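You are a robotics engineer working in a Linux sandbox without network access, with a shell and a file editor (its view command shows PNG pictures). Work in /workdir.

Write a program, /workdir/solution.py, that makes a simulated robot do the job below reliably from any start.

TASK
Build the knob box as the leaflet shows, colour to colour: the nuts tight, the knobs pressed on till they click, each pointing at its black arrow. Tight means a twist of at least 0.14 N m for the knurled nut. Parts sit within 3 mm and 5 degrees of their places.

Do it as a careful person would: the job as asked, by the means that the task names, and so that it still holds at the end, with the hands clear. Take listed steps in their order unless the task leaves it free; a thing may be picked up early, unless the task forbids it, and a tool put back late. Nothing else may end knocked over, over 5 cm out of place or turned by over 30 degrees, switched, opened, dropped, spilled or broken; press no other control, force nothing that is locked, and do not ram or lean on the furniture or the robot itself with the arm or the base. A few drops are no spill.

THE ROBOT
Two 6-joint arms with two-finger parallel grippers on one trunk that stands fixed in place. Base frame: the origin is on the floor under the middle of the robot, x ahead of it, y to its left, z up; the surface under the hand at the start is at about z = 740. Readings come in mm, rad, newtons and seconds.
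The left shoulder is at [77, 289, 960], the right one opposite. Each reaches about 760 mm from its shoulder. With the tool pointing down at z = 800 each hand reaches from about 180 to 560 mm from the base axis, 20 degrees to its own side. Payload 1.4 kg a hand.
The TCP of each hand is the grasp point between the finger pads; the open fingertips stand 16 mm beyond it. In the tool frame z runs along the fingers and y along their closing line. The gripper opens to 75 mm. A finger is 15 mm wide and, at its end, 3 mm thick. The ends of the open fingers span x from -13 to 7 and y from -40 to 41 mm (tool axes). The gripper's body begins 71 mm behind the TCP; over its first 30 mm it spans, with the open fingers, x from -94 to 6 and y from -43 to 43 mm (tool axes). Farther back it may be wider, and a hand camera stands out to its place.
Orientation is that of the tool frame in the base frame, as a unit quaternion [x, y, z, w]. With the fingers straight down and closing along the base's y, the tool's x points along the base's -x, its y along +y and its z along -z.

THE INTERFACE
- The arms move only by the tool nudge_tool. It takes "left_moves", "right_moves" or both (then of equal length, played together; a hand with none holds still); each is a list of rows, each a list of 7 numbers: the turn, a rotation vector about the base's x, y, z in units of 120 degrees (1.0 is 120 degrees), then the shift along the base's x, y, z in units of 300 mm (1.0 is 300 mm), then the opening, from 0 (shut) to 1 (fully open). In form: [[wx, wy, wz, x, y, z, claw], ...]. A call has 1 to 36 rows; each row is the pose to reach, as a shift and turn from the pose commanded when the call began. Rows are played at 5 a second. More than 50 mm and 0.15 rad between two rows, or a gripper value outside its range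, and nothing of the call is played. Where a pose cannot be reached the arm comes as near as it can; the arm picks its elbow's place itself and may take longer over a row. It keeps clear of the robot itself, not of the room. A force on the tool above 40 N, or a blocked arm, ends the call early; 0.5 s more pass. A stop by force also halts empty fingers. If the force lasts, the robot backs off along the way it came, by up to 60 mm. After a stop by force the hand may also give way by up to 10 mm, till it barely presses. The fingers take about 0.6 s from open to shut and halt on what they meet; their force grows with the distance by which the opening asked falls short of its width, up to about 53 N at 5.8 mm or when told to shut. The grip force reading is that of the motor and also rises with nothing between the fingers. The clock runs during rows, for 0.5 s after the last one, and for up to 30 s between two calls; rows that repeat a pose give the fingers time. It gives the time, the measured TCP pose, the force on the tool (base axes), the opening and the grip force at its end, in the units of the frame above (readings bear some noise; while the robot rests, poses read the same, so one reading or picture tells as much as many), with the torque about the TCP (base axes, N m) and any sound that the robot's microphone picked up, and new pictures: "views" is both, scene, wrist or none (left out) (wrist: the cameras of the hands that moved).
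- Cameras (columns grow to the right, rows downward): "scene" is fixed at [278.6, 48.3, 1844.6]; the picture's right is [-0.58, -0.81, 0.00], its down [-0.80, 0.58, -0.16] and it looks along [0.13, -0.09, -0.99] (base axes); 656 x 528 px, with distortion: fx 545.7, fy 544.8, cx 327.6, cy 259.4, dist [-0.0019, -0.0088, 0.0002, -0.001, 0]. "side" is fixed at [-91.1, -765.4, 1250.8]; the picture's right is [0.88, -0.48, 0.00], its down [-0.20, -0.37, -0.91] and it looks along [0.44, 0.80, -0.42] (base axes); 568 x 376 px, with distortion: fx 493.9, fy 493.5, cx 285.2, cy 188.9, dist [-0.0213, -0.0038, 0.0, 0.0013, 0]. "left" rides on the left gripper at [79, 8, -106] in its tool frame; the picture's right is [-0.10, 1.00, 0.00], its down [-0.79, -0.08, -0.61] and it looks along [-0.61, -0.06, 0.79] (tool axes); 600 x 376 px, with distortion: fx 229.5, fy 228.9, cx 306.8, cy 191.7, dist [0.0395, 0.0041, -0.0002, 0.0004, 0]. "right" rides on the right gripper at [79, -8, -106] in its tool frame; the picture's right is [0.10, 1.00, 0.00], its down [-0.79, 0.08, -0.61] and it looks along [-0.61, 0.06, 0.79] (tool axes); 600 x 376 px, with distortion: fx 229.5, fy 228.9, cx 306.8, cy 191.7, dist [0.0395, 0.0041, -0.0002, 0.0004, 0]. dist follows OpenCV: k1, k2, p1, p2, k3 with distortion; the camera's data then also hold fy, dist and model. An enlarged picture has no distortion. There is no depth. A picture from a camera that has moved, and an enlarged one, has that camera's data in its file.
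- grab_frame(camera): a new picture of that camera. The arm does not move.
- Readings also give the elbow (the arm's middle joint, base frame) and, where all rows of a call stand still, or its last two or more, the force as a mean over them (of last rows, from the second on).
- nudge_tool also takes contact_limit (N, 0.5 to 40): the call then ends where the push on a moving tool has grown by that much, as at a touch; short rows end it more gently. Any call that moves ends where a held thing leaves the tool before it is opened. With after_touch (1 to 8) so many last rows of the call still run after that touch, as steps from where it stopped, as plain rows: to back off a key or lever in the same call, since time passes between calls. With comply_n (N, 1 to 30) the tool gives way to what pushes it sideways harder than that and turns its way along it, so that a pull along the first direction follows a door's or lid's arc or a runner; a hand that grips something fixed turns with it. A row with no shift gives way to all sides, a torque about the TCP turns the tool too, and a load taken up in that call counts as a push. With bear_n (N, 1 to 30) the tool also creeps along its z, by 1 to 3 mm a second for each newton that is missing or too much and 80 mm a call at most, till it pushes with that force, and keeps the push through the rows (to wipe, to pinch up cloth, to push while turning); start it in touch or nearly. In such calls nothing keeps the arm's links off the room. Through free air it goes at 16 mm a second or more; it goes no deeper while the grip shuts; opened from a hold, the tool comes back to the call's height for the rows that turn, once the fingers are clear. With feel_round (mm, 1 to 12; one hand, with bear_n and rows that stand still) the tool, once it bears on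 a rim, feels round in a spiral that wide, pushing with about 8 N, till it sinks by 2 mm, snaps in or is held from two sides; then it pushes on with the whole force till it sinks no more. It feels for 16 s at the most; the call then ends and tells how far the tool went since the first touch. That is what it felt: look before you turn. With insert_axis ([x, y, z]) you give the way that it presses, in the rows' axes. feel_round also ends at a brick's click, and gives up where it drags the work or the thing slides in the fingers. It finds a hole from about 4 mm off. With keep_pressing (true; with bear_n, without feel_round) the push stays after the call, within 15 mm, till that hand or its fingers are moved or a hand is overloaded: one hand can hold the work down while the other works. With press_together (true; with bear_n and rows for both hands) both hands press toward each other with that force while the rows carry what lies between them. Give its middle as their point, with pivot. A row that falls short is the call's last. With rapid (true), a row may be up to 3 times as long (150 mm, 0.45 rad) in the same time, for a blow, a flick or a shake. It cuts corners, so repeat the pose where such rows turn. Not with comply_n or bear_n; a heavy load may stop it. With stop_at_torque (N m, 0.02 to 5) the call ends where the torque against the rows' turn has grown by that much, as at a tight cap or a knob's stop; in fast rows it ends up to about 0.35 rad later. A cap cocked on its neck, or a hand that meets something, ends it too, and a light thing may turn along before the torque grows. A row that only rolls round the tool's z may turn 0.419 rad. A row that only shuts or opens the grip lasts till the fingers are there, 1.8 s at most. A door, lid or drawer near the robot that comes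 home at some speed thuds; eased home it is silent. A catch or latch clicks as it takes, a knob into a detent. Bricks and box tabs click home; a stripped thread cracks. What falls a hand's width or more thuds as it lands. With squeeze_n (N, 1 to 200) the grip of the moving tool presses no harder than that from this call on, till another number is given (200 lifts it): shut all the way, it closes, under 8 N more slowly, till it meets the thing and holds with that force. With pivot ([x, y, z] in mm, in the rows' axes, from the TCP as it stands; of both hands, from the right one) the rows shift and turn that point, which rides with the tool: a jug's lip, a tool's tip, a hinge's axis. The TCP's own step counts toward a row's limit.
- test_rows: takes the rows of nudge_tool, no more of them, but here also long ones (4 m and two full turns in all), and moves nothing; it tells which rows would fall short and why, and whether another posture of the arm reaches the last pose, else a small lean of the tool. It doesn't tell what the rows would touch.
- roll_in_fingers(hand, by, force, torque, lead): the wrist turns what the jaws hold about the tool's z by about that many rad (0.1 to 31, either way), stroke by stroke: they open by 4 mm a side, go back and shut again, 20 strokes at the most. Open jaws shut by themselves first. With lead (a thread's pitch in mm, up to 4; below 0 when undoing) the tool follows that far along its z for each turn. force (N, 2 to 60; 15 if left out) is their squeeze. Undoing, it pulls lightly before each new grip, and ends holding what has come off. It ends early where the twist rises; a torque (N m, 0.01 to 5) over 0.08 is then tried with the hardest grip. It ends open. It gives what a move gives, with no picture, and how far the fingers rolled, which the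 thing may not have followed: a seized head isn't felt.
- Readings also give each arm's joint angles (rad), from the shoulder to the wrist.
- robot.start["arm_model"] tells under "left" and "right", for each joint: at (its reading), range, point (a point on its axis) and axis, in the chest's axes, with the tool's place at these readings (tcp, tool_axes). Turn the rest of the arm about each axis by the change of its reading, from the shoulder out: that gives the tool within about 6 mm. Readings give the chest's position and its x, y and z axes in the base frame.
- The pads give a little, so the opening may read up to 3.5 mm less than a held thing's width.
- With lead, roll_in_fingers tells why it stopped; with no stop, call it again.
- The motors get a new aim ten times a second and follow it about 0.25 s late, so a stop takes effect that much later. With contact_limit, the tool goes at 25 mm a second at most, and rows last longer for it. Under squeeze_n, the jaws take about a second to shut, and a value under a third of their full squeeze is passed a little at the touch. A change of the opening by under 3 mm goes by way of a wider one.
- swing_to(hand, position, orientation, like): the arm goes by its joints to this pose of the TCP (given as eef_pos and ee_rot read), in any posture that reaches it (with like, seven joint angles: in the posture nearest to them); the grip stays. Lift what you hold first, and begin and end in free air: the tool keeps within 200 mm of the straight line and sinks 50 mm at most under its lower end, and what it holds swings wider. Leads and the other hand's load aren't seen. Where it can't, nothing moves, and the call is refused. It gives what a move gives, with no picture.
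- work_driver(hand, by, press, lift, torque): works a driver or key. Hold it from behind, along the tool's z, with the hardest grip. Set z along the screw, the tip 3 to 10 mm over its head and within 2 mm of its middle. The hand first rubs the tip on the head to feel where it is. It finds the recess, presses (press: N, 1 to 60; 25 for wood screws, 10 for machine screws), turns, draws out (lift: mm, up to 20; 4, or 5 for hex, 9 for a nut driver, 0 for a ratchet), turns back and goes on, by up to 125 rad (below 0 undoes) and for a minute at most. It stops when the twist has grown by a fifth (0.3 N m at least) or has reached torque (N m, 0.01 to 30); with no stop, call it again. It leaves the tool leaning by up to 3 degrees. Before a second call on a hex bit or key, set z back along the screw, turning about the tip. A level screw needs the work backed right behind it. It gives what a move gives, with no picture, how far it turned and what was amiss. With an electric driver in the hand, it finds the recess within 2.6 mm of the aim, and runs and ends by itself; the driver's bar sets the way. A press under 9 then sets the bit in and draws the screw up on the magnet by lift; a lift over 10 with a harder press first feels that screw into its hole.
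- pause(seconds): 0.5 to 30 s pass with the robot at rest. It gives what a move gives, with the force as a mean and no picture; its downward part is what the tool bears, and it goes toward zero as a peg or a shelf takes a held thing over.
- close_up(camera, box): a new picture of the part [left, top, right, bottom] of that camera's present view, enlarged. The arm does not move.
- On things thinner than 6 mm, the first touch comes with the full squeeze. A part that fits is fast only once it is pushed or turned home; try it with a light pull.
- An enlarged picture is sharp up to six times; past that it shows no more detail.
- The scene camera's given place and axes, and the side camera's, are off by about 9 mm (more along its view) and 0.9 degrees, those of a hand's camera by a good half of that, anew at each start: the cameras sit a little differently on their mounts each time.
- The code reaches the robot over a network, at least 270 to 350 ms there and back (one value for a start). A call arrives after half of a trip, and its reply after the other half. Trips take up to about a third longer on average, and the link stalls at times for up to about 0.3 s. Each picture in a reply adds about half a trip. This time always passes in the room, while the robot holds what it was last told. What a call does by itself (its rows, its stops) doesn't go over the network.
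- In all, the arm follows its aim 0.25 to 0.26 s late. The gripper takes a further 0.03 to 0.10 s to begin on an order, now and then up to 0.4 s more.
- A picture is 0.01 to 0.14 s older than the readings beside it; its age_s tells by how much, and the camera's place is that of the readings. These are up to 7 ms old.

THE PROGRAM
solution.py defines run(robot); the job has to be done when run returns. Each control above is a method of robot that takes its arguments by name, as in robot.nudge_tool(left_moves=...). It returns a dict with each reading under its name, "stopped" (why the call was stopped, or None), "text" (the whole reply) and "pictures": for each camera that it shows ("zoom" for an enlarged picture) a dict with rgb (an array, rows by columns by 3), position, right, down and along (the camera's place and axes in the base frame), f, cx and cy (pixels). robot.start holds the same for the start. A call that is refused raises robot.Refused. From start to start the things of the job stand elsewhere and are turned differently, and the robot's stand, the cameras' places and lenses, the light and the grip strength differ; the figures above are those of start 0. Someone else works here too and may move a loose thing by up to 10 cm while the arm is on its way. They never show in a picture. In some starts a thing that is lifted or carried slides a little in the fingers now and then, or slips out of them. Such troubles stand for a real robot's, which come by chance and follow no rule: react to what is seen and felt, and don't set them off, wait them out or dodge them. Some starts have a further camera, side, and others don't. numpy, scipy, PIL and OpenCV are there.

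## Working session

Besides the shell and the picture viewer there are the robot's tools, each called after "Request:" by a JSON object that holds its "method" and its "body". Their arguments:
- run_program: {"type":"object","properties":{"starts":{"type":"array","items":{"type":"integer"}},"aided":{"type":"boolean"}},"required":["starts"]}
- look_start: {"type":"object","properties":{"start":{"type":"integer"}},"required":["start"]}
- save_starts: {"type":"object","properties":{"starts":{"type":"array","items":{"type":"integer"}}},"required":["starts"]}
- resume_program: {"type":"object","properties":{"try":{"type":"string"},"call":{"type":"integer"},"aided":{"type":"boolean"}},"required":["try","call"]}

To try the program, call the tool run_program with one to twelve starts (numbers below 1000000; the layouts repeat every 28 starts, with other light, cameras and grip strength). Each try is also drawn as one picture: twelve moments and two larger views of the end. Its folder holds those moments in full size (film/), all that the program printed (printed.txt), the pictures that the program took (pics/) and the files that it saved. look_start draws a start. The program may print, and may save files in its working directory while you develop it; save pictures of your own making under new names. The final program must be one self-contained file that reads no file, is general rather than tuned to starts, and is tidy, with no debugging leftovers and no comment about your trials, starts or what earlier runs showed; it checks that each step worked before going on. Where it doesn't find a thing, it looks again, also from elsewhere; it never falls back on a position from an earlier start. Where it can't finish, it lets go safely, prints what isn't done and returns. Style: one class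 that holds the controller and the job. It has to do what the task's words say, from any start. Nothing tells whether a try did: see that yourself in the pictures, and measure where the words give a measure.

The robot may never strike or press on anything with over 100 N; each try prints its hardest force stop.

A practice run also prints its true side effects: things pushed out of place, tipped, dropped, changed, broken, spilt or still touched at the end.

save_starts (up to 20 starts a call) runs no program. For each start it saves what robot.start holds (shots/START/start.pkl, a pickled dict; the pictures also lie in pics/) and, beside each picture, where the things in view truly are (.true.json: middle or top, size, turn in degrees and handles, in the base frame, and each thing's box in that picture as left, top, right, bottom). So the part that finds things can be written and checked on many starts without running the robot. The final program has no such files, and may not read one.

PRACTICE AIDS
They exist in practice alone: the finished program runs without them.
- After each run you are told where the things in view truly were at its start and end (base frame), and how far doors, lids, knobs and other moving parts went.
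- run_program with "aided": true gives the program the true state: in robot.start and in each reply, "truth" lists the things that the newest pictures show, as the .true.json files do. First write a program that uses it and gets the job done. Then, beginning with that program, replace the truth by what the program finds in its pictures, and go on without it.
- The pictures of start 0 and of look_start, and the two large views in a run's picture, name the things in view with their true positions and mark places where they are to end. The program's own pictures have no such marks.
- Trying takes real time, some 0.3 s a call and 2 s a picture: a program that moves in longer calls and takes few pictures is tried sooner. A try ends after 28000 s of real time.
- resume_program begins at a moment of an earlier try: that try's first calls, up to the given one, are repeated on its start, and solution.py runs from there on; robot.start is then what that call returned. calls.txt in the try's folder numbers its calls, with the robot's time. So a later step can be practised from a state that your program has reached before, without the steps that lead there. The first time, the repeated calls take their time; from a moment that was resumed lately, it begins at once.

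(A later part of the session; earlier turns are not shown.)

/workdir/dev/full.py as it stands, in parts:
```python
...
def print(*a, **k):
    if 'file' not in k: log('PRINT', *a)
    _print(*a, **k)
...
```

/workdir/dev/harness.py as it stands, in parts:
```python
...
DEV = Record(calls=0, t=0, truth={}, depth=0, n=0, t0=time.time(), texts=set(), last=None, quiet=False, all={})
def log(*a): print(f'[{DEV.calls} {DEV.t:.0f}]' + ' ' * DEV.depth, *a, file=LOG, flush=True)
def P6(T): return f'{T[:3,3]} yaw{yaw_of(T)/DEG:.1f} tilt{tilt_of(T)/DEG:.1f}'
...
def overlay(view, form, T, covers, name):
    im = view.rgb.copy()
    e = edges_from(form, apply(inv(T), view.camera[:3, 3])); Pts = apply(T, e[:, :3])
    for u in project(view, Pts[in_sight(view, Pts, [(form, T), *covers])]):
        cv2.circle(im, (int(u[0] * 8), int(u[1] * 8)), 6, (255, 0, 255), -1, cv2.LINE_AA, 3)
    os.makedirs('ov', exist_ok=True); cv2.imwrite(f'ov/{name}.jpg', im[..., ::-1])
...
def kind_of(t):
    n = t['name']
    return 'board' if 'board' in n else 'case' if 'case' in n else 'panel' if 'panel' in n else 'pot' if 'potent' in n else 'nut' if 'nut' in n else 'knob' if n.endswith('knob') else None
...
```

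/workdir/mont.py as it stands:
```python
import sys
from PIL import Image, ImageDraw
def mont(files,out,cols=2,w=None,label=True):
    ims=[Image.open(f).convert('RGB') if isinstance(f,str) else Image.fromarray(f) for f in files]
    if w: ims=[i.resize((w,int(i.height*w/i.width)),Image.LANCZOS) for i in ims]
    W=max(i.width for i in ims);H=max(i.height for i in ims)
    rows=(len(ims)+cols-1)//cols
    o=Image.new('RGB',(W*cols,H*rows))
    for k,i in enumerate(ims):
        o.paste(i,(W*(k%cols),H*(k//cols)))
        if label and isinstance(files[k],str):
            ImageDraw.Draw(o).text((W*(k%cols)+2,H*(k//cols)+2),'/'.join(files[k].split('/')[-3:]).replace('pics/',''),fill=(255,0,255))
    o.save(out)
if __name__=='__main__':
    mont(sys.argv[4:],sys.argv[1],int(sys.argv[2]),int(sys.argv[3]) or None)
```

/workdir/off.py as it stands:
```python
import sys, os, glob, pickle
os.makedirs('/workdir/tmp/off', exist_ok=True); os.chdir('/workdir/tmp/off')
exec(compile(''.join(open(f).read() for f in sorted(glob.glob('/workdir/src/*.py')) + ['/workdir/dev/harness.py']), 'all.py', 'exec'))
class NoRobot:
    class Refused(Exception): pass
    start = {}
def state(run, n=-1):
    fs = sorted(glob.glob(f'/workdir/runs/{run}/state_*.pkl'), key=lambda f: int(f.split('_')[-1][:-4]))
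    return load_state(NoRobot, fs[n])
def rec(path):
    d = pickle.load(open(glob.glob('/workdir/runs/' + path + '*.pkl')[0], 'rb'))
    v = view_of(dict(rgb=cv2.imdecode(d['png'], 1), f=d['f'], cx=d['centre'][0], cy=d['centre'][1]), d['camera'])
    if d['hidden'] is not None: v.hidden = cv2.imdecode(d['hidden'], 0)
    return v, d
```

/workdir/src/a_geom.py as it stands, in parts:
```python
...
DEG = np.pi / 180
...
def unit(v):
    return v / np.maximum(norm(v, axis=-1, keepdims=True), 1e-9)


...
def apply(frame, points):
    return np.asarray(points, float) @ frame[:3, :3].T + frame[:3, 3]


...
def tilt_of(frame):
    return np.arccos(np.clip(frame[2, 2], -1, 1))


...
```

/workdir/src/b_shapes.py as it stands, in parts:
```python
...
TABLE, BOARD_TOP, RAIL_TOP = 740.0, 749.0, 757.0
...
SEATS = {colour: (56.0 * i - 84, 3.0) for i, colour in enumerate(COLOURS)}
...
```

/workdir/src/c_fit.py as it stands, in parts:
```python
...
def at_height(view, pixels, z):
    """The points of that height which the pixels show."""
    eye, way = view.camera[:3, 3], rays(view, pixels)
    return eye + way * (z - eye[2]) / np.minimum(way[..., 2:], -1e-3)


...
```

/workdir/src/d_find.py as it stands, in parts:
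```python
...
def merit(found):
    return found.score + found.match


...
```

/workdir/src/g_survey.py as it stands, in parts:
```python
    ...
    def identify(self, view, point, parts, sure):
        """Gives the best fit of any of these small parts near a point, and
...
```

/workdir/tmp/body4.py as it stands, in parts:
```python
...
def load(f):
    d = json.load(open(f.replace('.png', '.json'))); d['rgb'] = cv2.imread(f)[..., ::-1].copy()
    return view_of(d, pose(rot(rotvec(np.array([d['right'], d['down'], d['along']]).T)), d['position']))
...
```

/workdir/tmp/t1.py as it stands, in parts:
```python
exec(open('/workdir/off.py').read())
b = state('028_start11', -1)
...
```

```bash
cd /workdir && for s in 56 60 61 63 65 70; do echo == $s; grep -E "CHECK|PRINT" runs/029_start$s/log.txt | cut -c1-250; tail -3 runs/029_start$s/log.txt | head -1 >/dev/null; grep STATE runs/029_start$s/log.txt | tail -1; done
```

```text
== 56
[8 4] CHECK 8 calls 
[54 97] CHECK 15 calls 
[66 132] PRINT Mishap: stopped in row 1 (left hand): the held thing left the tool; the commanded pose is now the measured one
[83 137] CHECK 15 calls 
[979 1925] PRINT The box is built.
[978 1922] STATE mount blue knob real 3178s cpu 127s
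== 60
[8 4] CHECK 8 calls BAD front panel [543.0, 165.0, 758.0] t0 off 21 t1
[73 132] CHECK 34 calls ok green pot [385.0, 390.0, 763.0] t33
[940 1893] PRINT Mishap: the blue knob does not go down
[958 1913] CHECK 6 calls BAD knob box case [341.0, 6.0, 752.0] t0 off 17 t1
[988 1967] PRINT The box is built.
[987 1963] STATE mount blue knob real 3237s cpu 143s
== 61
[8 5] CHECK 8 calls BAD front panel [543.0, -35.0, 758.0] t0 off 27 t1
[55 88] CHECK 16 calls ok red pot [392.0, 226.0, 765.0] t22
[58 111] PRINT Mishap: the green pot is not where it was
[75 117] CHECK 16 calls ok red pot [392.0, 226.0, 765.0] t22
[819 1642] PRINT Mishap: the box is not where it was
[839 1663] CHECK 8 calls BAD knob box case [352.0, -3.0, 752.0] t0 off 17 t2
[969 1855] PRINT Mishap: the box is not where it was
[1105 1998] CHECK 135 calls BAD knob box case [352.0, -3.0, 752.0] t0 off 18 t1; BAD blue knob [356.0, -87.0, 784.0] t0 off 375 t99
[1109 2012] PRINT Mishap: the blue knob is not where it was
[1211 2116] CHECK 101 calls BAD knob box case [352.0, -3.0, 752.0] t0 off 19 t1; BAD blue knob [356.0, -87.0, 784.0] t0 off 55 t50
[1211 2116] PRINT Mishap: no hand can get at the blue knob
[1349 2250] CHECK 138 calls BAD knob box case [352.0, -3.0, 752.0] t0 off 19 t1; BAD blue knob [356.0, -87.0, 784.0] t0 off 46 t50
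[1349 2250] PRINT Mishap: no hand can get at the blue knob
[1484 2386] CHECK 135 calls BAD knob box case [352.0, -3.0, 752.0] t0 off 19 t1; BAD blue knob [356.0, -87.0, 784.0] t0 off 375 t89
[1486 2404] PRINT Mishap: the blue knob is not where it was
[1623 2531] CHECK 136 calls BAD knob box case [352.0, -3.0, 752.0] t0 off 19 t1; BAD blue knob [356.0, -87.0, 784.0] t0 off 999
[1628 2557] PRINT The box is built.
[1627 2553] STATE mount blue knob real 4164s cpu 323s
== 63
[8 4] CHECK 8 calls BAD front panel [543.0, 65.0, 758.0] t0 off 33 t1
[56 92] CHECK 17 calls ok green pot [392.0, 335.0, 765.0] t22
[59 117] PRINT Mishap: the red pot is not where it was
[77 124] CHECK 17 calls ok green pot [392.0, 335.0, 765.0] t22
[951 1880] PRINT Mishap: the blue knob does not go down
[971 1902] CHECK 6 calls BAD knob box case [337.0, 2.0, 752.0] t0 off 17 t1
[1011 1983] PRINT The box is built.
[1010 1980] STATE mount blue knob real 3247s cpu 149s
== 65
[7 4] CHECK 7 calls 
[54 95] CHECK 16 calls 
[885 1807] PRINT The box is built.
[884 1804] STATE mount blue knob real 3018s cpu 128s
== 70
[7 4] CHECK 7 calls BAD front panel [543.0, 165.0, 758.0] t0 off 27 t1
[79 131] CHECK 41 calls 
[950 1889] PRINT The box is built.
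[949 1886] STATE mount blue knob real 3072s cpu 128s
```

```bash
cd /workdir && ./lg 029_start61 400 | grep -B6 "PRINT Mishap: the box"; for s in 56 60 61 63 65 70; do echo == $s; ./lg 029_start$s 700 | sed -n '/STEP mount red knob/,$p' | grep -E " case s" | awk '{printf "%s %s %s | ", $6,$7,$8}'; echo; done; python3 mont.py tmp/m.png 3 600 runs/029_start60/ov/0917_267.jpg runs/029_start60/ov/0918_268.jpg runs/029_start63/ov/0928_278.jpg runs/029_start63/ov/0929_279.jpg runs/029_start61/ov/0819_*.jpg runs/029_start61/ov/0969_*.jpg
```

```text
[816 1639] grip left (0, 30) 23.2 F [-0.5 1.4 0.1]
[817 1642] travel left [343. 83.5 831.4] miss [-2.6 -1.8 3.7 -0.4 0.2 0.1]
[818 1642] find 0818_246 red knob s0.76 m0.88 n137 d [-0.4 -0.4 -0.3 0.2 0.6 -1.3] [346.1 84.6 806.8] yaw-90.9 tilt0.7 0.2s
[818 1642] find 0818_247 red knob s0.76 m0.88 n137 d [-0. -0. 0. -0. 0. -0.] [346.1 84.6 806.8] yaw-90.9 tilt0.7 0.0s
[819 1642] find 0819_248 case s0.74 m0.40 n368 d [3.9 -0.9 -1.1 1. -2.5 -1.] [345.5 -2. 738.7] yaw-90.5 tilt2.7 1.3s
[819 1642] ERR fit_in the box is not where it was
[819 1642] PRINT Mishap: the box is not where it was
--
[963 1848] lower [-1.3 -0.7 34.] (0.1 0.6 z30.3 F1) (3.7 2.0 z27.8 F0) (-1.1 -0.0 z21.8 F0) (-0.4 2.0 z20.6 F1) (0.5 0.8 z17.7 F1) (-0.0 -0.3 z14.9 F1) (-0.6 -0.6 z11.8 F0) (-0.1 -0.7 z9.6 F0) (-0.1 -1.1 z6.1 F1) (-0.3 -0.4 z3.2 F3) (-0.3 -0.3 z3.0 F3) (-0.5 -0.9 z1.9 F2) (-0.3 -0.9 z1.8 F8) rot [0.3 -0.3 0.3]
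[963 1848] press right
[964 1849] grip right (0, 200) 22.7 F [1.4 1.1 7.3]
[967 1853] grip right (40.7,) 40.7 F [-0.1 0.3 0.2]
[969 1855] find 0969_299 case s0.78 m0.33 n361 d [0.1 -0.5 1.9 0.9 1.2 -0.1] [343. -2.3 741.6] yaw-89.8 tilt1.5 1.0s
[969 1855] ERR sits_right the box is not where it was
[969 1855] PRINT Mishap: the box is not where it was
== 56
s0.79 m0.75 n657 | s0.82 m0.49 n454 | s0.75 m0.96 n861 | s0.76 m0.82 n639 | s0.73 m0.98 n1058 | s0.74 m0.91 n898 | s0.74 m0.56 n434 | s0.80 m0.89 n609 | 
== 60
s0.77 m0.89 n567 | s0.78 m0.76 n422 | s0.77 m0.97 n1178 | s0.77 m0.95 n967 | s0.76 m0.53 n593 | s0.79 m0.55 n593 | s0.69 m0.93 n843 | s0.69 m0.93 n843 | s0.72 m0.86 n683 | 
== 61
s0.74 m0.40 n368 | s0.75 m0.49 n423 | s0.76 m0.47 n400 | s0.79 m0.66 n637 | s0.79 m0.83 n657 | s0.77 m0.99 n1221 | s0.77 m0.93 n1067 | s0.73 m0.47 n441 | s0.78 m0.33 n361 | s0.78 m0.90 n520 | 
== 63
s0.71 m0.85 n684 | s0.74 m0.73 n499 | s0.76 m0.69 n634 | s0.78 m0.82 n690 | s0.74 m0.97 n822 | s0.76 m0.82 n622 | s0.74 m0.43 n432 | s0.77 m0.91 n1024 | s0.76 m0.61 n624 | 
== 65
s0.75 m0.83 n537 | s0.79 m0.71 n406 | s0.73 m0.67 n730 | s0.75 m0.53 n517 | s0.76 m1.00 n1224 | s0.75 m0.93 n1061 | s0.77 m1.00 n1093 | s0.75 m0.72 n713 | 
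== 70
s0.71 m0.86 n686 | s0.73 m0.80 n594 | s0.71 m0.97 n1121 | s0.70 m0.90 n944 | s0.75 m0.88 n1066 | s0.76 m0.70 n821 | s0.75 m0.99 n572 | s0.80 m0.88 n410 | 
```

View /workdir/tmp/m.png

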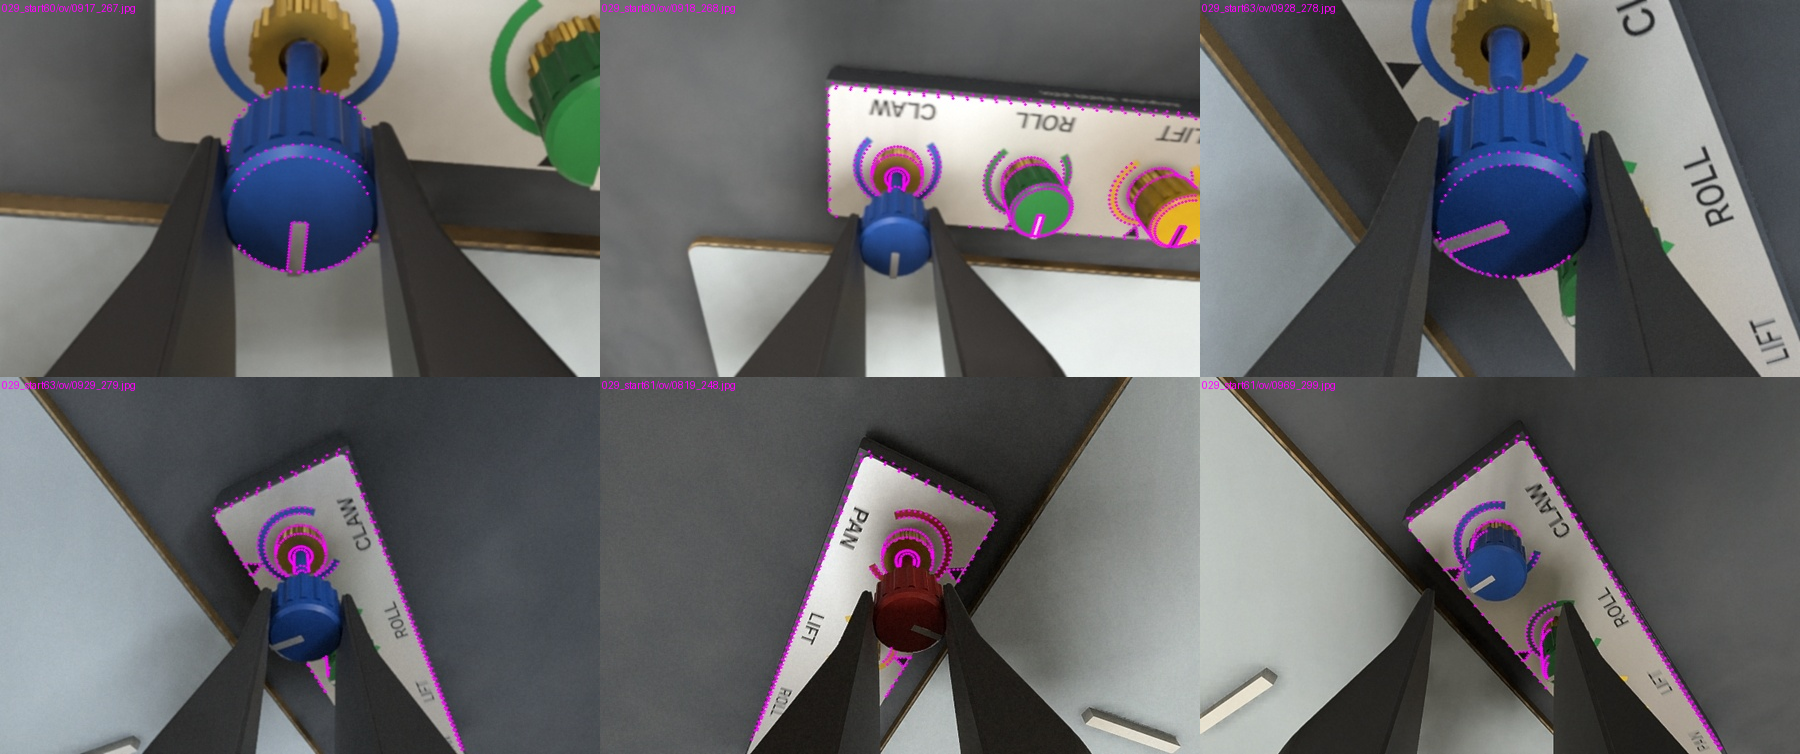

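```bash
cd /workdir && cat > tmp/st.py <<'EOF'
import glob,re,sys,collections
for kind in ('pot','panel','nut','knob'):
    out=[]
    for f in sorted(sum((glob.glob(f'runs/{r}_start*/log.txt') for r in sys.argv[1:]),[])):
        t=open(f).read(); s=''
        for blk in re.split(r'\] +fit_in ',t)[1:]:
            if kind not in blk.split('\n')[0]: continue
            blk=re.split(r'SEAT|PRINT',blk)[0]
            s+=str(blk.count(' wiggle '))+('!' if 'does not go down' in blk else '?' if 'ERR' in blk else '')
        out.append(f.split('/')[1][-2:]+':'+s)
    print(kind,' '.join(out))
EOF
python3 tmp/st.py 025 028 029; ./lg 029_start63 700 | sed -n '/^\[971 /,$p' | grep -E "lower|find|wiggle|SEAT|plan" | cut -c1-420;  ./lg 029_start63 700 | sed -n '/STEP mount blue knob/,/^\[927 /p' | cut -c1-220
```

```text
pot t1:00?100 11:0000 13:0000 14:0000 15:0000? t2:0100 t7:0000 t8:0000 11:0?00?0? 15:0?0000?0 t3:0?100?00?0 t6:0?000?0?0 56:0001 60:0000 61:0000 63:0001 65:0000 70:0001
panel t1:0 11:0?0?0?0?0?0? 13:0?0 14:0?3 15: t2:0?0?0?0?0?0? t7:0 t8:0?0?0?0?0?0? 11:0?3!3! 15: t3: t6: 56:0 60:1 61:0 63:0 65:0 70:0
nut t1:0?00?000 11: 13:3000?0 14:000?00 15: t2: t7:0000 t8: 11: 15: t3: t6: 56:0000 60:0000 61:0000 63:2000 65:0003 70:0000
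knob t1:3203 11: 13:0032 14:0110 15: t2: t7:3001 t8: 11: 15: t3: t6: 56:3002 60:0003!0 61:0?0000? 63:0203!3 65:0100 70:3023
[971 1902] plan blue knob right lean 0 w 24 final True [343.8 -79.3 775.5] yaw-91.1 tilt0.7
[973 1914] find 0973_283 blue knob s0.77 m1.09 n202 d [-2.1 0.3 0.5 -0. -0.5 0.] [475.3 -81.6 749.6] yaw-65.3 tilt0.7 0.2s
[973 1914] find 0973_284 blue knob s0.76 m1.09 n202 d [0. -0. 0. -0. -0. -0.] [475.3 -81.6 749.6] yaw-65.3 tilt0.7 0.0s
[973 1914] find 0973_285 blue knob s0.61 m0.96 n148 d [-0. -0.2 -1.3 0.9 -0.2 0.] [475.1 -81.8 766.3] yaw-19.3 tilt178.6 0.0s
[973 1914] find 0973_286 blue knob s0.62 m0.97 n147 d [-0. -0.1 0.1 -0. 0. 0.] [475.1 -81.9 766.4] yaw16.9 tilt178.7 0.0s
[973 1914] plan blue knob right lean 0 w 24 final True [343.8 -79.3 775.5] yaw-91.1 tilt0.7
[977 1922] find 0977_287 blue knob s0.79 m1.02 n138 d [0. -0.1 -0.1 -0.6 0. 0.7] [342.4 -78.8 809.] yaw-90.6 tilt0.1 0.2s
[977 1922] find 0977_288 blue knob s0.79 m1.02 n138 d [-0. -0.1 0.1 -0.1 0. 0.] [342.3 -78.9 809.] yaw-90.6 tilt0.0 0.0s
[978 1922] find 0978_289 case s0.77 m0.91 n1024 d [-2.2 0.4 -1.6 -0.4 -0.3 0.6] [340.4 5.5 739.8] yaw-90.4 tilt0.7 1.2s
[986 1933] lower [0. -0.3 34.4] (0.7 0.7 z31.7 F1) (0.3 0.4 z28.3 F-0) (0.1 0.8 z25.7 F1) (-1.3 0.7 z22.3 F1) (-0.8 1.1 z19.8 F1) (0.7 0.8 z16.9 F-0) (-0.4 0.8 z14.3 F1) (-0.2 1.2 z13.7 F4) rot [-0.1 0.2 -0.]
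[986 1933] wiggle right 5
[990 1944] lower [0.3 0. 14.1] (0.2 0.5 z13.9 F1) (0.1 0.7 z13.5 F4) rot [-0.4 -0. -0.1]
[990 1944] wiggle right 8
[995 1955] lower [0.5 -0.5 13.9] (0.4 -0.2 z13.7 F1) (0.5 -0.2 z13.7 F3) (0.7 -0.4 z13.4 F5) rot [-0.1 0.1 0.1]
[995 1955] wiggle right 11
[1002 1969] lower [-0.9 -1.4 4.9] (-1.6 -0.1 z4.6 F0) (-0.7 -0.8 z3.1 F1) (-0.6 -1.1 z1.5 F3) (-0.6 -1.1 z1.3 F3) (-0.9 -1.2 z0.4 F5) rot [0.3 -0.3 -0.]
[1008 1976] find 1008_290 case s0.76 m0.61 n624 d [0.5 -1.7 0.6 0.1 -0.8 -0.1] [340.5 3.7 740.2] yaw-90.6 tilt0.8 0.9s
[1009 1976] find 1009_291 blue knob s0.73 m1.03 n202 d [-1.3 -1.6 2.4 -0.6 0. -0.7] [340.9 -82. 777.6] yaw-91.3 tilt0.6 0.2s
[1009 1976] find 1009_292 blue knob s0.73 m1.03 n202 d [0. 0. -0. 0. -0. -0.] [340.9 -82. 777.6] yaw-91.3 tilt0.6 0.0s
[1009 1976] SEAT blue knob True [-1.3 -1.6 2.4 -0.6 0. -0.7] TRUE [0.5 0. -0.5 0.] tilt 0
[919 1815] STEP mount blue knob
[919 1815] site_case 
[919 1815] fit_in blue knob
[919 1815] pick blue knob 
[919 1815] plan blue knob right lean 0 w 24 final True [342.6 -80.4 776.3] yaw-91.0 tilt0.0
[920 1819] travel left [210. 330. 960.] miss [-2. -0. 0.2 -0.1 0.4 -0.3]
[921 1823] travel right [494.2 -82. 813.7] miss [0.5 -1. -1.5 -0.1 -0.1 -0.]
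[922 1823] find 0922_269 blue knob s0.78 m1.09 n203 d [-16.6 2.5 1.7 -0.1 0.6 -7.6] [477.8 -79.7 750.9] yaw-64.9 tilt0.7 0.1s
[922 1823] find 0922_270 blue knob s0.78 m1.09 n203 d [-0. 0. -0. -0. 0. -0.1] [477.8 -79.6 750.9] yaw-65.0 tilt0.7 0.0s
[922 1823] find 0922_271 blue knob s0.65 m0.97 n148 d [0. -0.1 -1.5 0.9 0.4 -0.] [477.9 -79.5 767.4] yaw-156.5 tilt179.3 0.0s
[922 1823] find 0922_272 blue knob s0.61 m0.96 n147 d [0.3 -1. 0.7 3.9 1.1 -0.] [478.2 -80.5 768.1] yaw-42.5 tilt175.5 0.0s
[922 1823] plan blue knob right lean 0 w 24 final True [342.6 -80.4 776.3] yaw-91.0 tilt0.0
[923 1828] travel right [477.8 -79.6 815.4] miss [1.4 0.3 -0.3 0.1 -0.1 -0.1]
[924 1828] find 0924_273 blue knob s0.77 m1.10 n203 d [-0.1 0.1 -0. -0. 0.5 0.3] [477.7 -79.6 750.8] yaw-64.7 tilt0.5 0.1s
[924 1828] find 0924_274 blue knob s0.77 m1.10 n203 d [-0. 0. -0. 0. 0. 0.] [477.7 -79.6 750.8] yaw-64.7 tilt0.5 0.0s
[924 1828] find 0924_275 blue knob s0.62 m0.97 n147 d [0. -0.1 -1.4 0.8 0. -0.] [477.9 -79.6 767.4] yaw137.7 tilt179.1 0.0s
[924 1828] find 0924_276 blue knob s0.62 m0.97 n147 d [0. -0.1 0.1 0. 0.1 0.] [477.9 -79.7 767.5] yaw161.0 tilt179.0 0.0s
[924 1828] plan blue knob right lean 0 w 24 final True [342.6 -80.4 776.3] yaw-91.0 tilt0.0
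[925 1831] settle [-0. 0.4 0.6 0.2 -0. -0.1]
[926 1832] grip right (0, 30) 23.0 F [-1.1 -0.7 0.5]
[927 1835] travel right [340.6 -80.9 828.9] miss [0.2 0.5 0.1 -0. -0.3 -0.3]
```

```bash
cd /workdir && cat > tmp/t2.py <<'EOF'
exec(open('/workdir/off.py').read())
import re
for run in sorted(glob.glob('/workdir/runs/029_start*')):
    fs = sorted(glob.glob(run + '/ov/*.pkl')); D = [pickle.load(open(f, 'rb')) for f in fs]; L = open(run + '/log.txt').read()
    for f, a, c in zip(fs[1:], D, D[1:]):
        if c['who'] == 'case' and a['who'] and 'knob' in a['who'] and a['pose'][2, 3] > 795:
            col = a['who'].split()[0]; seat = np.array([*SEATS[col], 35])
            tc = [t for t in c['truth'] if kind_of(t) == 'case']; tk = [t for t in c['truth'] if t['name'] == a['who']]; tn = [t for t in c['truth'] if kind_of(t) == 'nut']
            if not tk: continue
            nut = min(tn, key=lambda t: norm(np.subtract(t['centre'], tk[0]['centre'])))
            true = np.subtract(tk[0]['centre'], nut['centre']) - [0, 0, 14]
            est = apply(a['pose'], [0, 0, 9]) - apply(c['pose'], seat) - [0, 0, 9]
            sight = unit(a['pose'][:3, 3] - a['camera'][:3, 3]); h = unit(sight * [1, 1, 0]); s = np.cross(Z, h)
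            e = est - true; blk = re.split('SEAT|PRINT', L.split(os.path.basename(f)[:-4])[1])[0]
            e2 = e - sight * e[2] / sight[2]
            m = re.search(r'lower .*?(\([^()]*\) \([^()]*z1[345]\.\d F-?\d\))', blk)
            print(run[-2:], col[0], 'err along %.1f side %.1f z %.1f | z-fixed %.1f' % (e @ h, e @ s, e[2], e2 @ h), e[:2], 'tilt %.1f %.1f' % (tilt_of(c['pose']) / DEG, tilt_of(a['pose']) / DEG), tk[0]['tilt'], 'wig', blk.count('wiggle'), m and m.group(1))
EOF
python3 tmp/t2.py
```

```text
56 r err along 0.8 side -0.2 z -0.6 | z-fixed 0.4 [ 0.5 -0.6] tilt 0.1 1.6 1 wig 3 (1.3 -0.8 z17.7 F1) (0.4 -1.1 z14.3 F-0)
56 y err along -0.9 side 0.7 z 0.2 | z-fixed -0.8 [-1.1 -0. ] tilt 0.4 1.1 1 wig 0 (0.3 -0.6 z18.1 F0) (-0.2 -1.6 z14.0 F1)
56 g err along -0.3 side 0.1 z 0.3 | z-fixed -0.1 [-0.3  0.1] tilt 0.4 1.1 1 wig 0 (0.1 1.1 z16.2 F0) (1.3 -0.8 z14.0 F1)
56 b err along -1.2 side 0.2 z 0.7 | z-fixed -0.8 [-0.5 -1.2] tilt 0.6 0.3 0 wig 2 (1.0 -0.4 z18.3 F0) (1.1 -0.0 z15.3 F1)
60 r err along 0.6 side -0.5 z -1.2 | z-fixed -0.3 [0.8 0.1] tilt 1.5 0.6 1 wig 0 (0.8 1.7 z16.2 F0) (0.4 0.2 z13.2 F0)
60 y err along -0.2 side 0.6 z 0.5 | z-fixed 0.1 [-0.1  0.6] tilt 0.8 1.4 1 wig 0 (0.3 0.4 z18.5 F1) (-1.1 -0.7 z14.0 F-0)
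60 g err along 0.1 side -0.3 z 0.4 | z-fixed 0.4 [ 0.3 -0. ] tilt 1.5 4.4 5 wig 0 (-0.1 0.0 z16.7 F-1) (0.7 1.7 z14.9 F-1)
60 b err along -1.4 side 0.0 z 1.9 | z-fixed -0.2 [-1.4 -0. ] tilt 0.5 0.7 0 wig 3 (-0.5 0.6 z16.7 F0) (1.0 -0.5 z15.9 F0)
60 b err along -0.3 side -0.7 z 0.9 | z-fixed 0.3 [-0.2 -0.7] tilt 0.5 0.2 1 wig 0 (-0.3 -1.0 z16.9 F0) (0.3 -0.6 z14.8 F0)
61 r err along -1.1 side 0.1 z 2.5 | z-fixed 0.4 [-0.4  1.1] tilt 2.7 0.7 0 wig 0 None
61 r err along -0.8 side 0.4 z 1.5 | z-fixed 0.1 [-0.   0.9] tilt 1.6 2.4 2 wig 0 (0.8 0.1 z16.6 F-1) (-0.2 0.4 z13.9 F-0)
61 y err along 0.5 side -0.5 z -0.4 | z-fixed 0.3 [0.6 0.3] tilt 1.5 1.0 0 wig 0 (-0.2 -0.5 z16.4 F0) (0.9 -0.2 z14.3 F0)
61 g err along -0.7 side 0.4 z 2.0 | z-fixed 0.5 [-0.8  0.1] tilt 0.7 1.9 1 wig 0 (0.1 0.2 z16.0 F0) (-0.4 -0.7 z13.4 F0)
61 b err along -1.0 side -0.2 z 2.0 | z-fixed 0.2 [-0.4 -0.9] tilt 3.1 1.3 1 wig 0 (0.5 0.8 z17.7 F1) (-0.0 -0.3 z14.9 F1)
63 r err along 0.3 side 0.5 z -1.6 | z-fixed -1.2 [0.1 0.6] tilt 0.9 0.5 1 wig 0 (-0.9 0.8 z18.4 F0) (-0.3 0.7 z15.1 F0)
63 y err along -1.1 side -0.5 z 0.8 | z-fixed -0.6 [ 0.  -1.2] tilt 1.4 2.0 1 wig 2 (0.9 0.5 z18.0 F1) (-0.2 -0.3 z14.5 F1)
63 g err along -0.7 side -0.3 z 0.5 | z-fixed -0.3 [-0.7  0.3] tilt 0.4 0.9 1 wig 0 (-0.4 -0.0 z17.2 F1) (-0.3 -1.4 z13.7 F0)
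63 b err along -1.5 side -0.3 z 1.3 | z-fixed -0.6 [-0.4 -1.5] tilt 1.0 0.6 0 wig 3 (-0.5 0.7 z16.9 F1) (0.1 0.3 z14.2 F0)
63 b err along -1.7 side -0.2 z 1.5 | z-fixed -0.6 [-1.  -1.3] tilt 0.7 0.0 1 wig 3 (0.7 0.8 z16.9 F-0) (-0.4 0.8 z14.3 F1)
65 r err along 0.8 side -0.2 z -0.3 | z-fixed 0.6 [0.6 0.6] tilt 1.1 0.8 1 wig 0 (-0.4 -0.8 z17.2 F2) (-0.8 0.4 z15.1 F0)
65 y err along -0.6 side 0.2 z 0.4 | z-fixed -0.3 [ 0.3 -0.5] tilt 0.8 0.9 1 wig 1 (-0.8 1.2 z18.6 F1) (-2.4 -0.3 z13.8 F0)
65 g err along 0.1 side 0.6 z 0.4 | z-fixed 0.3 [-0.1  0.6] tilt 0.4 1.2 0 wig 0 None
65 b err along -0.7 side 0.0 z 0.7 | z-fixed -0.2 [-0.6 -0.5] tilt 0.8 0.8 1 wig 0 (-1.9 -0.7 z18.3 F1) (-1.7 -2.1 z14.1 F0)
70 r err along 1.7 side -0.0 z -2.1 | z-fixed 0.3 [1.5 0.7] tilt 0.6 1.5 0 wig 3 (1.3 1.6 z17.0 F0) (1.2 0.6 z14.5 F2)
70 y err along -1.9 side -0.4 z 0.7 | z-fixed -1.4 [-1.8 -0.6] tilt 0.5 1.5 0 wig 0 (-0.5 -0.8 z19.9 F0) (-1.3 0.8 z15.1 F1)
70 g err along -1.9 side -0.0 z 1.4 | z-fixed -1.0 [ 1.5 -1.2] tilt 0.3 1.0 1 wig 2 (0.6 3.3 z18.8 F1) (-0.6 1.3 z15.3 F1)
70 b err along -0.1 side 0.9 z 0.2 | z-fixed 0.0 [0.7 0.6] tilt 0.7 0.9 0 wig 3 (0.2 1.5 z19.1 F1) (-0.2 0.5 z14.8 F0)
```

```bash
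cd /workdir && export OMP_NUM_THREADS=1 OPENBLAS_NUM_THREADS=1 && cat > tmp/t3.py <<'EOF'
exec(open('/workdir/off.py').read())
b = state('029_start61', -2); DEV.quiet = True; out = []
part = b.knobs[3]
for f in sorted(glob.glob('/workdir/runs/029_start61/sv/*.pkl')):
    n = int(f[-8:-4])
    if not 969 < n < 1211: continue
    d = pickle.load(open(f, 'rb'))
    if d['eye'] == 'scene' or d['box'][2] - d['box'][0] > .51: continue
    v, d = rec(f'029_start61/sv/{n:04d}'); pt = at_height(v, v.size / 2, TABLE + 15)
    for p in (b.knobs[3], b.pots[3], b.nuts[3]):
        r = b.identify(v, pt, [p], 9)
        if merit(r) > 1.1: print(n, d['eye'], p.name, pt, '%.2f %.2f' % (r.score, r.match), r.count, P6(r.pose)); overlay(v, p.form, r.pose, [], f'fp{n}{p.kind}'); out.append(f'/workdir/tmp/off/ov/fp{n}{p.kind}.jpg')
os.system('cd /workdir; python3 mont.py tmp/m.png 6 300 ' + ' '.join(out[:30]))
EOF
python3 tmp/t3.py; echo; cat runs/029_start*/log.txt runs/025_start*/log.txt | grep -E "find .* (nut|knob|pot) s" | awk '{k=$1 $2 $5 $6; s=substr($7,2); m=substr($8,2); if (s+m>b[k]) {b[k]=s+m; S[k]=s; K[k]=$6}} END {for (k in b) print K[k], int(b[k]*10)/10}' | sort | uniq -c | awk '{printf "%s %s:%s  ", $2,$3,$1}'
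```

```text
1016 left blue nut [534.4 345.2 755. ] 0.70 0.47 121 [537.3 347.1 746.8] yaw89.8 tilt40.9
1018 left blue nut [ 523.2 -397.7  755. ] 0.57 0.63 139 [ 556.  -446.4  743.8] yaw58.4 tilt21.2
1022 left blue nut [404.9 236.1 755. ] 0.84 0.54 81 [393.9 234.7 752.7] yaw89.8 tilt54.4
1024 left blue nut [404.7 265.1 755. ] 0.76 0.50 146 [394.  261.8 752.7] yaw89.8 tilt54.3
1025 left blue knob [ 549.6 -418.1  755. ] 0.53 0.57 183 [ 552.  -419.7  764. ] yaw-171.4 tilt23.6
1025 left blue nut [ 549.6 -418.1  755. ] 0.57 0.59 139 [ 556.9 -446.2  743.7] yaw0.0 tilt20.9
1026 left blue knob [ 372.3 -109.6  755. ] 0.83 1.05 195 [350.3 -88.9 766.8] yaw-89.5 tilt0.1
1027 left blue nut [372.1 -50.4 755. ] 0.64 0.46 149 [386.9 -41.2 759.9] yaw89.9 tilt54.4
1028 left blue nut [373.4  13.2 755. ] 0.89 0.69 20 [373.   14.6 749.9] yaw-91.2 tilt26.7
1031 right blue pot [348.7 -99.2 755. ] 0.51 0.70 34 [344.3 -94.6 771.6] yaw151.0 tilt23.6
1033 right blue nut [ 372.1 -121.3  755. ] 0.83 0.57 138 [ 359.4 -120.6  749.3] yaw-179.8 tilt64.9
1035 right blue nut [ 527.5 -436.4  755. ] 0.69 0.51 138 [ 539.3 -455.2  748.9] yaw90.3 tilt59.6
1042 right blue nut [665.8 278.7 755. ] 0.91 0.39 76 [625.7 257.4 754.8] yaw89.9 tilt34.4
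1045 right blue nut [673.2  15.9 755. ] 0.73 0.51 83 [686.9  19.3 754.4] yaw90.1 tilt31.8
1046 right blue nut [406.3 215.8 755. ] 0.77 0.56 138 [392.2 219.9 757.3] yaw90.1 tilt54.1
1048 right blue knob [ 648.  -565.5  755. ] 0.47 0.72 186 [ 628.4 -558.7  760.1] yaw16.2 tilt27.2
1049 right blue nut [ 383.2 -533.   755. ] 0.72 0.58 156 [ 380.3 -520.9  749.1] yaw93.6 tilt61.6
1052 right blue nut [374.6 109.4 755. ] 0.65 0.54 139 [393.6  97.3 757.3] yaw90.0 tilt54.1
1053 right blue knob [373.5 -54.5 755. ] 0.61 0.65 56 [367.  -80.8 751.5] yaw150.1 tilt79.1
1053 right blue nut [373.5 -54.5 755. ] 0.85 0.58 122 [384.7 -55.3 752.9] yaw90.1 tilt55.5
1054 right blue nut [375.2  46.6 755. ] 0.74 0.75 57 [363.3  36.4 774.2] yaw-56.3 tilt44.7
1055 right blue knob [374.7 -77.9 755. ] 0.82 1.06 204 [355.7 -83.4 767. ] yaw-90.9 tilt1.1
1055 right blue nut [374.7 -77.9 755. ] 0.77 0.54 140 [384.5 -93.7 753. ] yaw89.9 tilt55.6
1058 right blue knob [374.9 -78.3 755. ] 0.93 0.19 23 [370.2 -75.5 745. ] yaw-90.2 tilt25.6
1060 right blue nut [ 450.1 -459.4  755. ] 0.67 0.47 138 [ 432.6 -465.   746.6] yaw172.7 tilt89.6
1062 right blue knob [ 389.5 -444.   755. ] 0.54 0.70 184 [ 395.1 -466.4  754.3] yaw-31.1 tilt99.8
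1062 right blue nut [ 389.5 -444.   755. ] 0.66 0.53 138 [ 404.7 -450.6  750.2] yaw-14.7 tilt79.9
1069 left blue knob [ 368.8 -102.   755. ] 0.60 1.03 179 [344.2 -85.5 768.4] yaw-96.7 tilt7.6
1069 left blue nut [ 368.8 -102.   755. ] 0.98 0.64 75 [ 377.3 -107.3  748. ] yaw89.8 tilt50.4
1070 left blue nut [523.3 385.7 755. ] 0.64 0.50 123 [521.5 384.3 753.2] yaw89.7 tilt38.7
1071 left blue nut [397.8 274.1 755. ] 0.64 0.51 158 [393.  274.3 734.9] yaw89.8 tilt50.5
1080 right blue nut [ 583.9 -400.4  755. ] 0.61 0.59 139 [ 598.7 -393.1  751.3] yaw178.1 tilt98.0
1088 right blue nut [368.6 104.4 755. ] 0.97 0.57 96 [376.9 105.7 748. ] yaw90.4 tilt50.7
1089 right blue knob [ 462.8 -565.3  755. ] 0.52 0.65 185 [ 423.  -562.7  748.6] yaw0.4 tilt47.1
1090 right blue nut [ 379.5 -478.2  755. ] 0.61 0.54 155 [ 371.4 -497.9  749.1] yaw115.5 tilt61.5
1093 right blue nut [398.6 130.4 755. ] 0.98 0.54 77 [377.3 120.5 748. ] yaw90.3 tilt50.7
1094 right blue nut [ 606.4 -373.3  755. ] 0.64 0.59 160 [ 611.9 -392.4  750.1] yaw90.0 tilt33.0
1098 right blue nut [ 508.1 -392.9  755. ] 0.61 0.53 148 [ 508.4 -383.3  751.5] yaw0.1 tilt82.3
1099 right blue nut [ 605.9 -443.4  755. ] 0.60 0.50 102 [ 605.8 -444.3  754. ] yaw63.5 tilt33.0
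1100 right blue nut [ 390.4 -374.8  755. ] 0.68 0.51 140 [ 384.4 -359.8  748. ] yaw90.3 tilt50.7
1101 right blue nut [ 526.8 -431.5  755. ] 0.67 0.48 129 [ 524.3 -427.   753.4] yaw90.4 tilt39.2
1102 right blue knob [370. -65. 755.] 0.88 0.74 127 [366.5 -74.6 748.9] yaw89.3 tilt50.7
1102 right blue pot [370. -65. 755.] 0.58 0.68 40 [346.  -84.7 783. ] yaw-58.5 tilt46.9
1102 right blue nut [370. -65. 755.] 0.96 0.62 104 [379.6 -42.9 748. ] yaw90.3 tilt50.8
1103 right blue nut [369.8  -6.9 755. ] 0.73 0.67 99 [379.4 -13.5 747.6] yaw90.2 tilt47.5
1105 right blue nut [370.4 -63.3 755. ] 0.70 0.52 138 [385.6 -70.1 755.6] yaw90.1 tilt68.4
1156 left blue nut [534.1 344.8 755. ] 0.69 0.48 139 [537.5 349.6 746.7] yaw89.9 tilt40.9
1157 left blue nut [404.3 235.9 755. ] 0.85 0.52 81 [394.2 233.8 752.7] yaw89.8 tilt54.3
1158 left blue nut [ 596.1 -397.6  755. ] 0.62 0.58 150 [ 602.7 -424.4  744.1] yaw2.4 tilt23.4
1164 left blue nut [405.  264.8 755. ] 0.74 0.50 146 [394.  259.6 752.7] yaw89.8 tilt54.4
1166 left blue nut [ 543.  -417.5  755. ] 0.53 0.59 140 [ 562.7 -407.1  758.6] yaw0.7 tilt24.3
1167 left blue nut [ 581.1 -446.7  755. ] 0.59 0.62 139 [ 562.9 -442.1  744. ] yaw58.0 tilt22.8
1168 left blue knob [ 373.  -111.4  755. ] 0.84 1.04 195 [350.  -88.7 766.9] yaw-89.6 tilt0.2
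1168 left blue pot [ 373.  -111.4  755. ] 0.53 0.59 65 [ 375.2 -121.5  743.2] yaw-149.8 tilt46.7
1168 left blue nut [ 373.  -111.4  755. ] 0.83 0.57 121 [ 384.8 -106.6  748.4] yaw89.8 tilt54.2
1170 left blue nut [372.7 -50.  755. ] 0.65 0.46 147 [386.3 -42.6 760.4] yaw89.8 tilt54.4
1173 right blue knob [ 352.4 -101.7  755. ] 0.45 0.84 99 [351.  -74.1 765.3] yaw31.3 tilt93.2
1173 right blue nut [ 352.4 -101.7  755. ] 0.71 0.48 65 [ 358.1 -107.7  775.8] yaw89.8 tilt60.9
1175 right blue nut [ 372.7 -121.4  755. ] 0.82 0.47 132 [ 360.9 -119.6  749.3] yaw-179.9 tilt64.0
1177 right blue nut [ 446.5 -437.6  755. ] 0.65 0.51 139 [ 438.6 -445.8  749.2] yaw-3.4 tilt62.4
1187 right blue nut [665.9  15.  755. ] 0.71 0.49 89 [681.3  18.5 754.5] yaw89.9 tilt32.0
1189 right blue knob [ 645.  -562.1  755. ] 0.47 0.69 187 [ 644.6 -573.7  747.7] yaw30.5 tilt26.3
1190 right blue nut [ 382.6 -535.2  755. ] 0.72 0.60 140 [ 378.7 -519.9  749.1] yaw93.3 tilt61.6
1191 right blue nut [401.3 212.5 755. ] 0.78 0.56 140 [392.3 224.  752.7] yaw90.2 tilt54.2
1194 right blue nut [400.5 263.7 755. ] 0.79 0.63 148 [392.5 241.2 752.7] yaw90.2 tilt54.2
1195 right blue nut [371.7 108.  755. ] 0.58 0.58 139 [389.8  97.3 757.4] yaw90.0 tilt54.8
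1196 right blue nut [371.8  46.9 755. ] 0.91 0.65 15 [370.6  47.3 751.9] yaw0.0 tilt8.2
1197 right blue knob [369.9 -55.5 755. ] 0.88 0.76 55 [354.  -83.8 767.8] yaw-90.9 tilt4.9
1198 right blue knob [372.2 -77.  755. ] 0.89 0.77 55 [354.3 -83.8 767.6] yaw-90.1 tilt3.9
1201 right blue nut [373.4 -81.2 755. ] 0.72 0.49 139 [386.7 -81.9 749.3] yaw90.2 tilt64.2
1205 right blue knob [ 371. -103.  755.] 0.75 1.04 203 [352.2 -83.  766.9] yaw-90.2 tilt0.3
1205 right blue nut [ 371. -103.  755.] 0.69 0.45 139 [ 388.5 -105.4  765.3] yaw90.2 tilt57.4

knob 1.1:2  knob 1.2:1  knob 1.5:2  knob 1.6:20  knob 1.7:48  knob 1.8:47  knob 1.9:31  knob 2:1  nut 0.5:1  nut 0.8:1  nut 0.9:1  nut 1.2:1  nut 1.3:3  nut 1.4:24  nut 1.5:91  nut 1.6:17  nut 1.7:28  nut 1.8:14  nut 1.9:1  pot 0:1  pot 0.2:1  pot 0.5:2  pot 0.6:1  pot 0.7:1  pot 1.3:2  pot 1.4:4  pot 1.5:10  pot 1.6:25  pot 1.7:53  pot 1.8:60  pot 1.9:29  pot 2:5  
```

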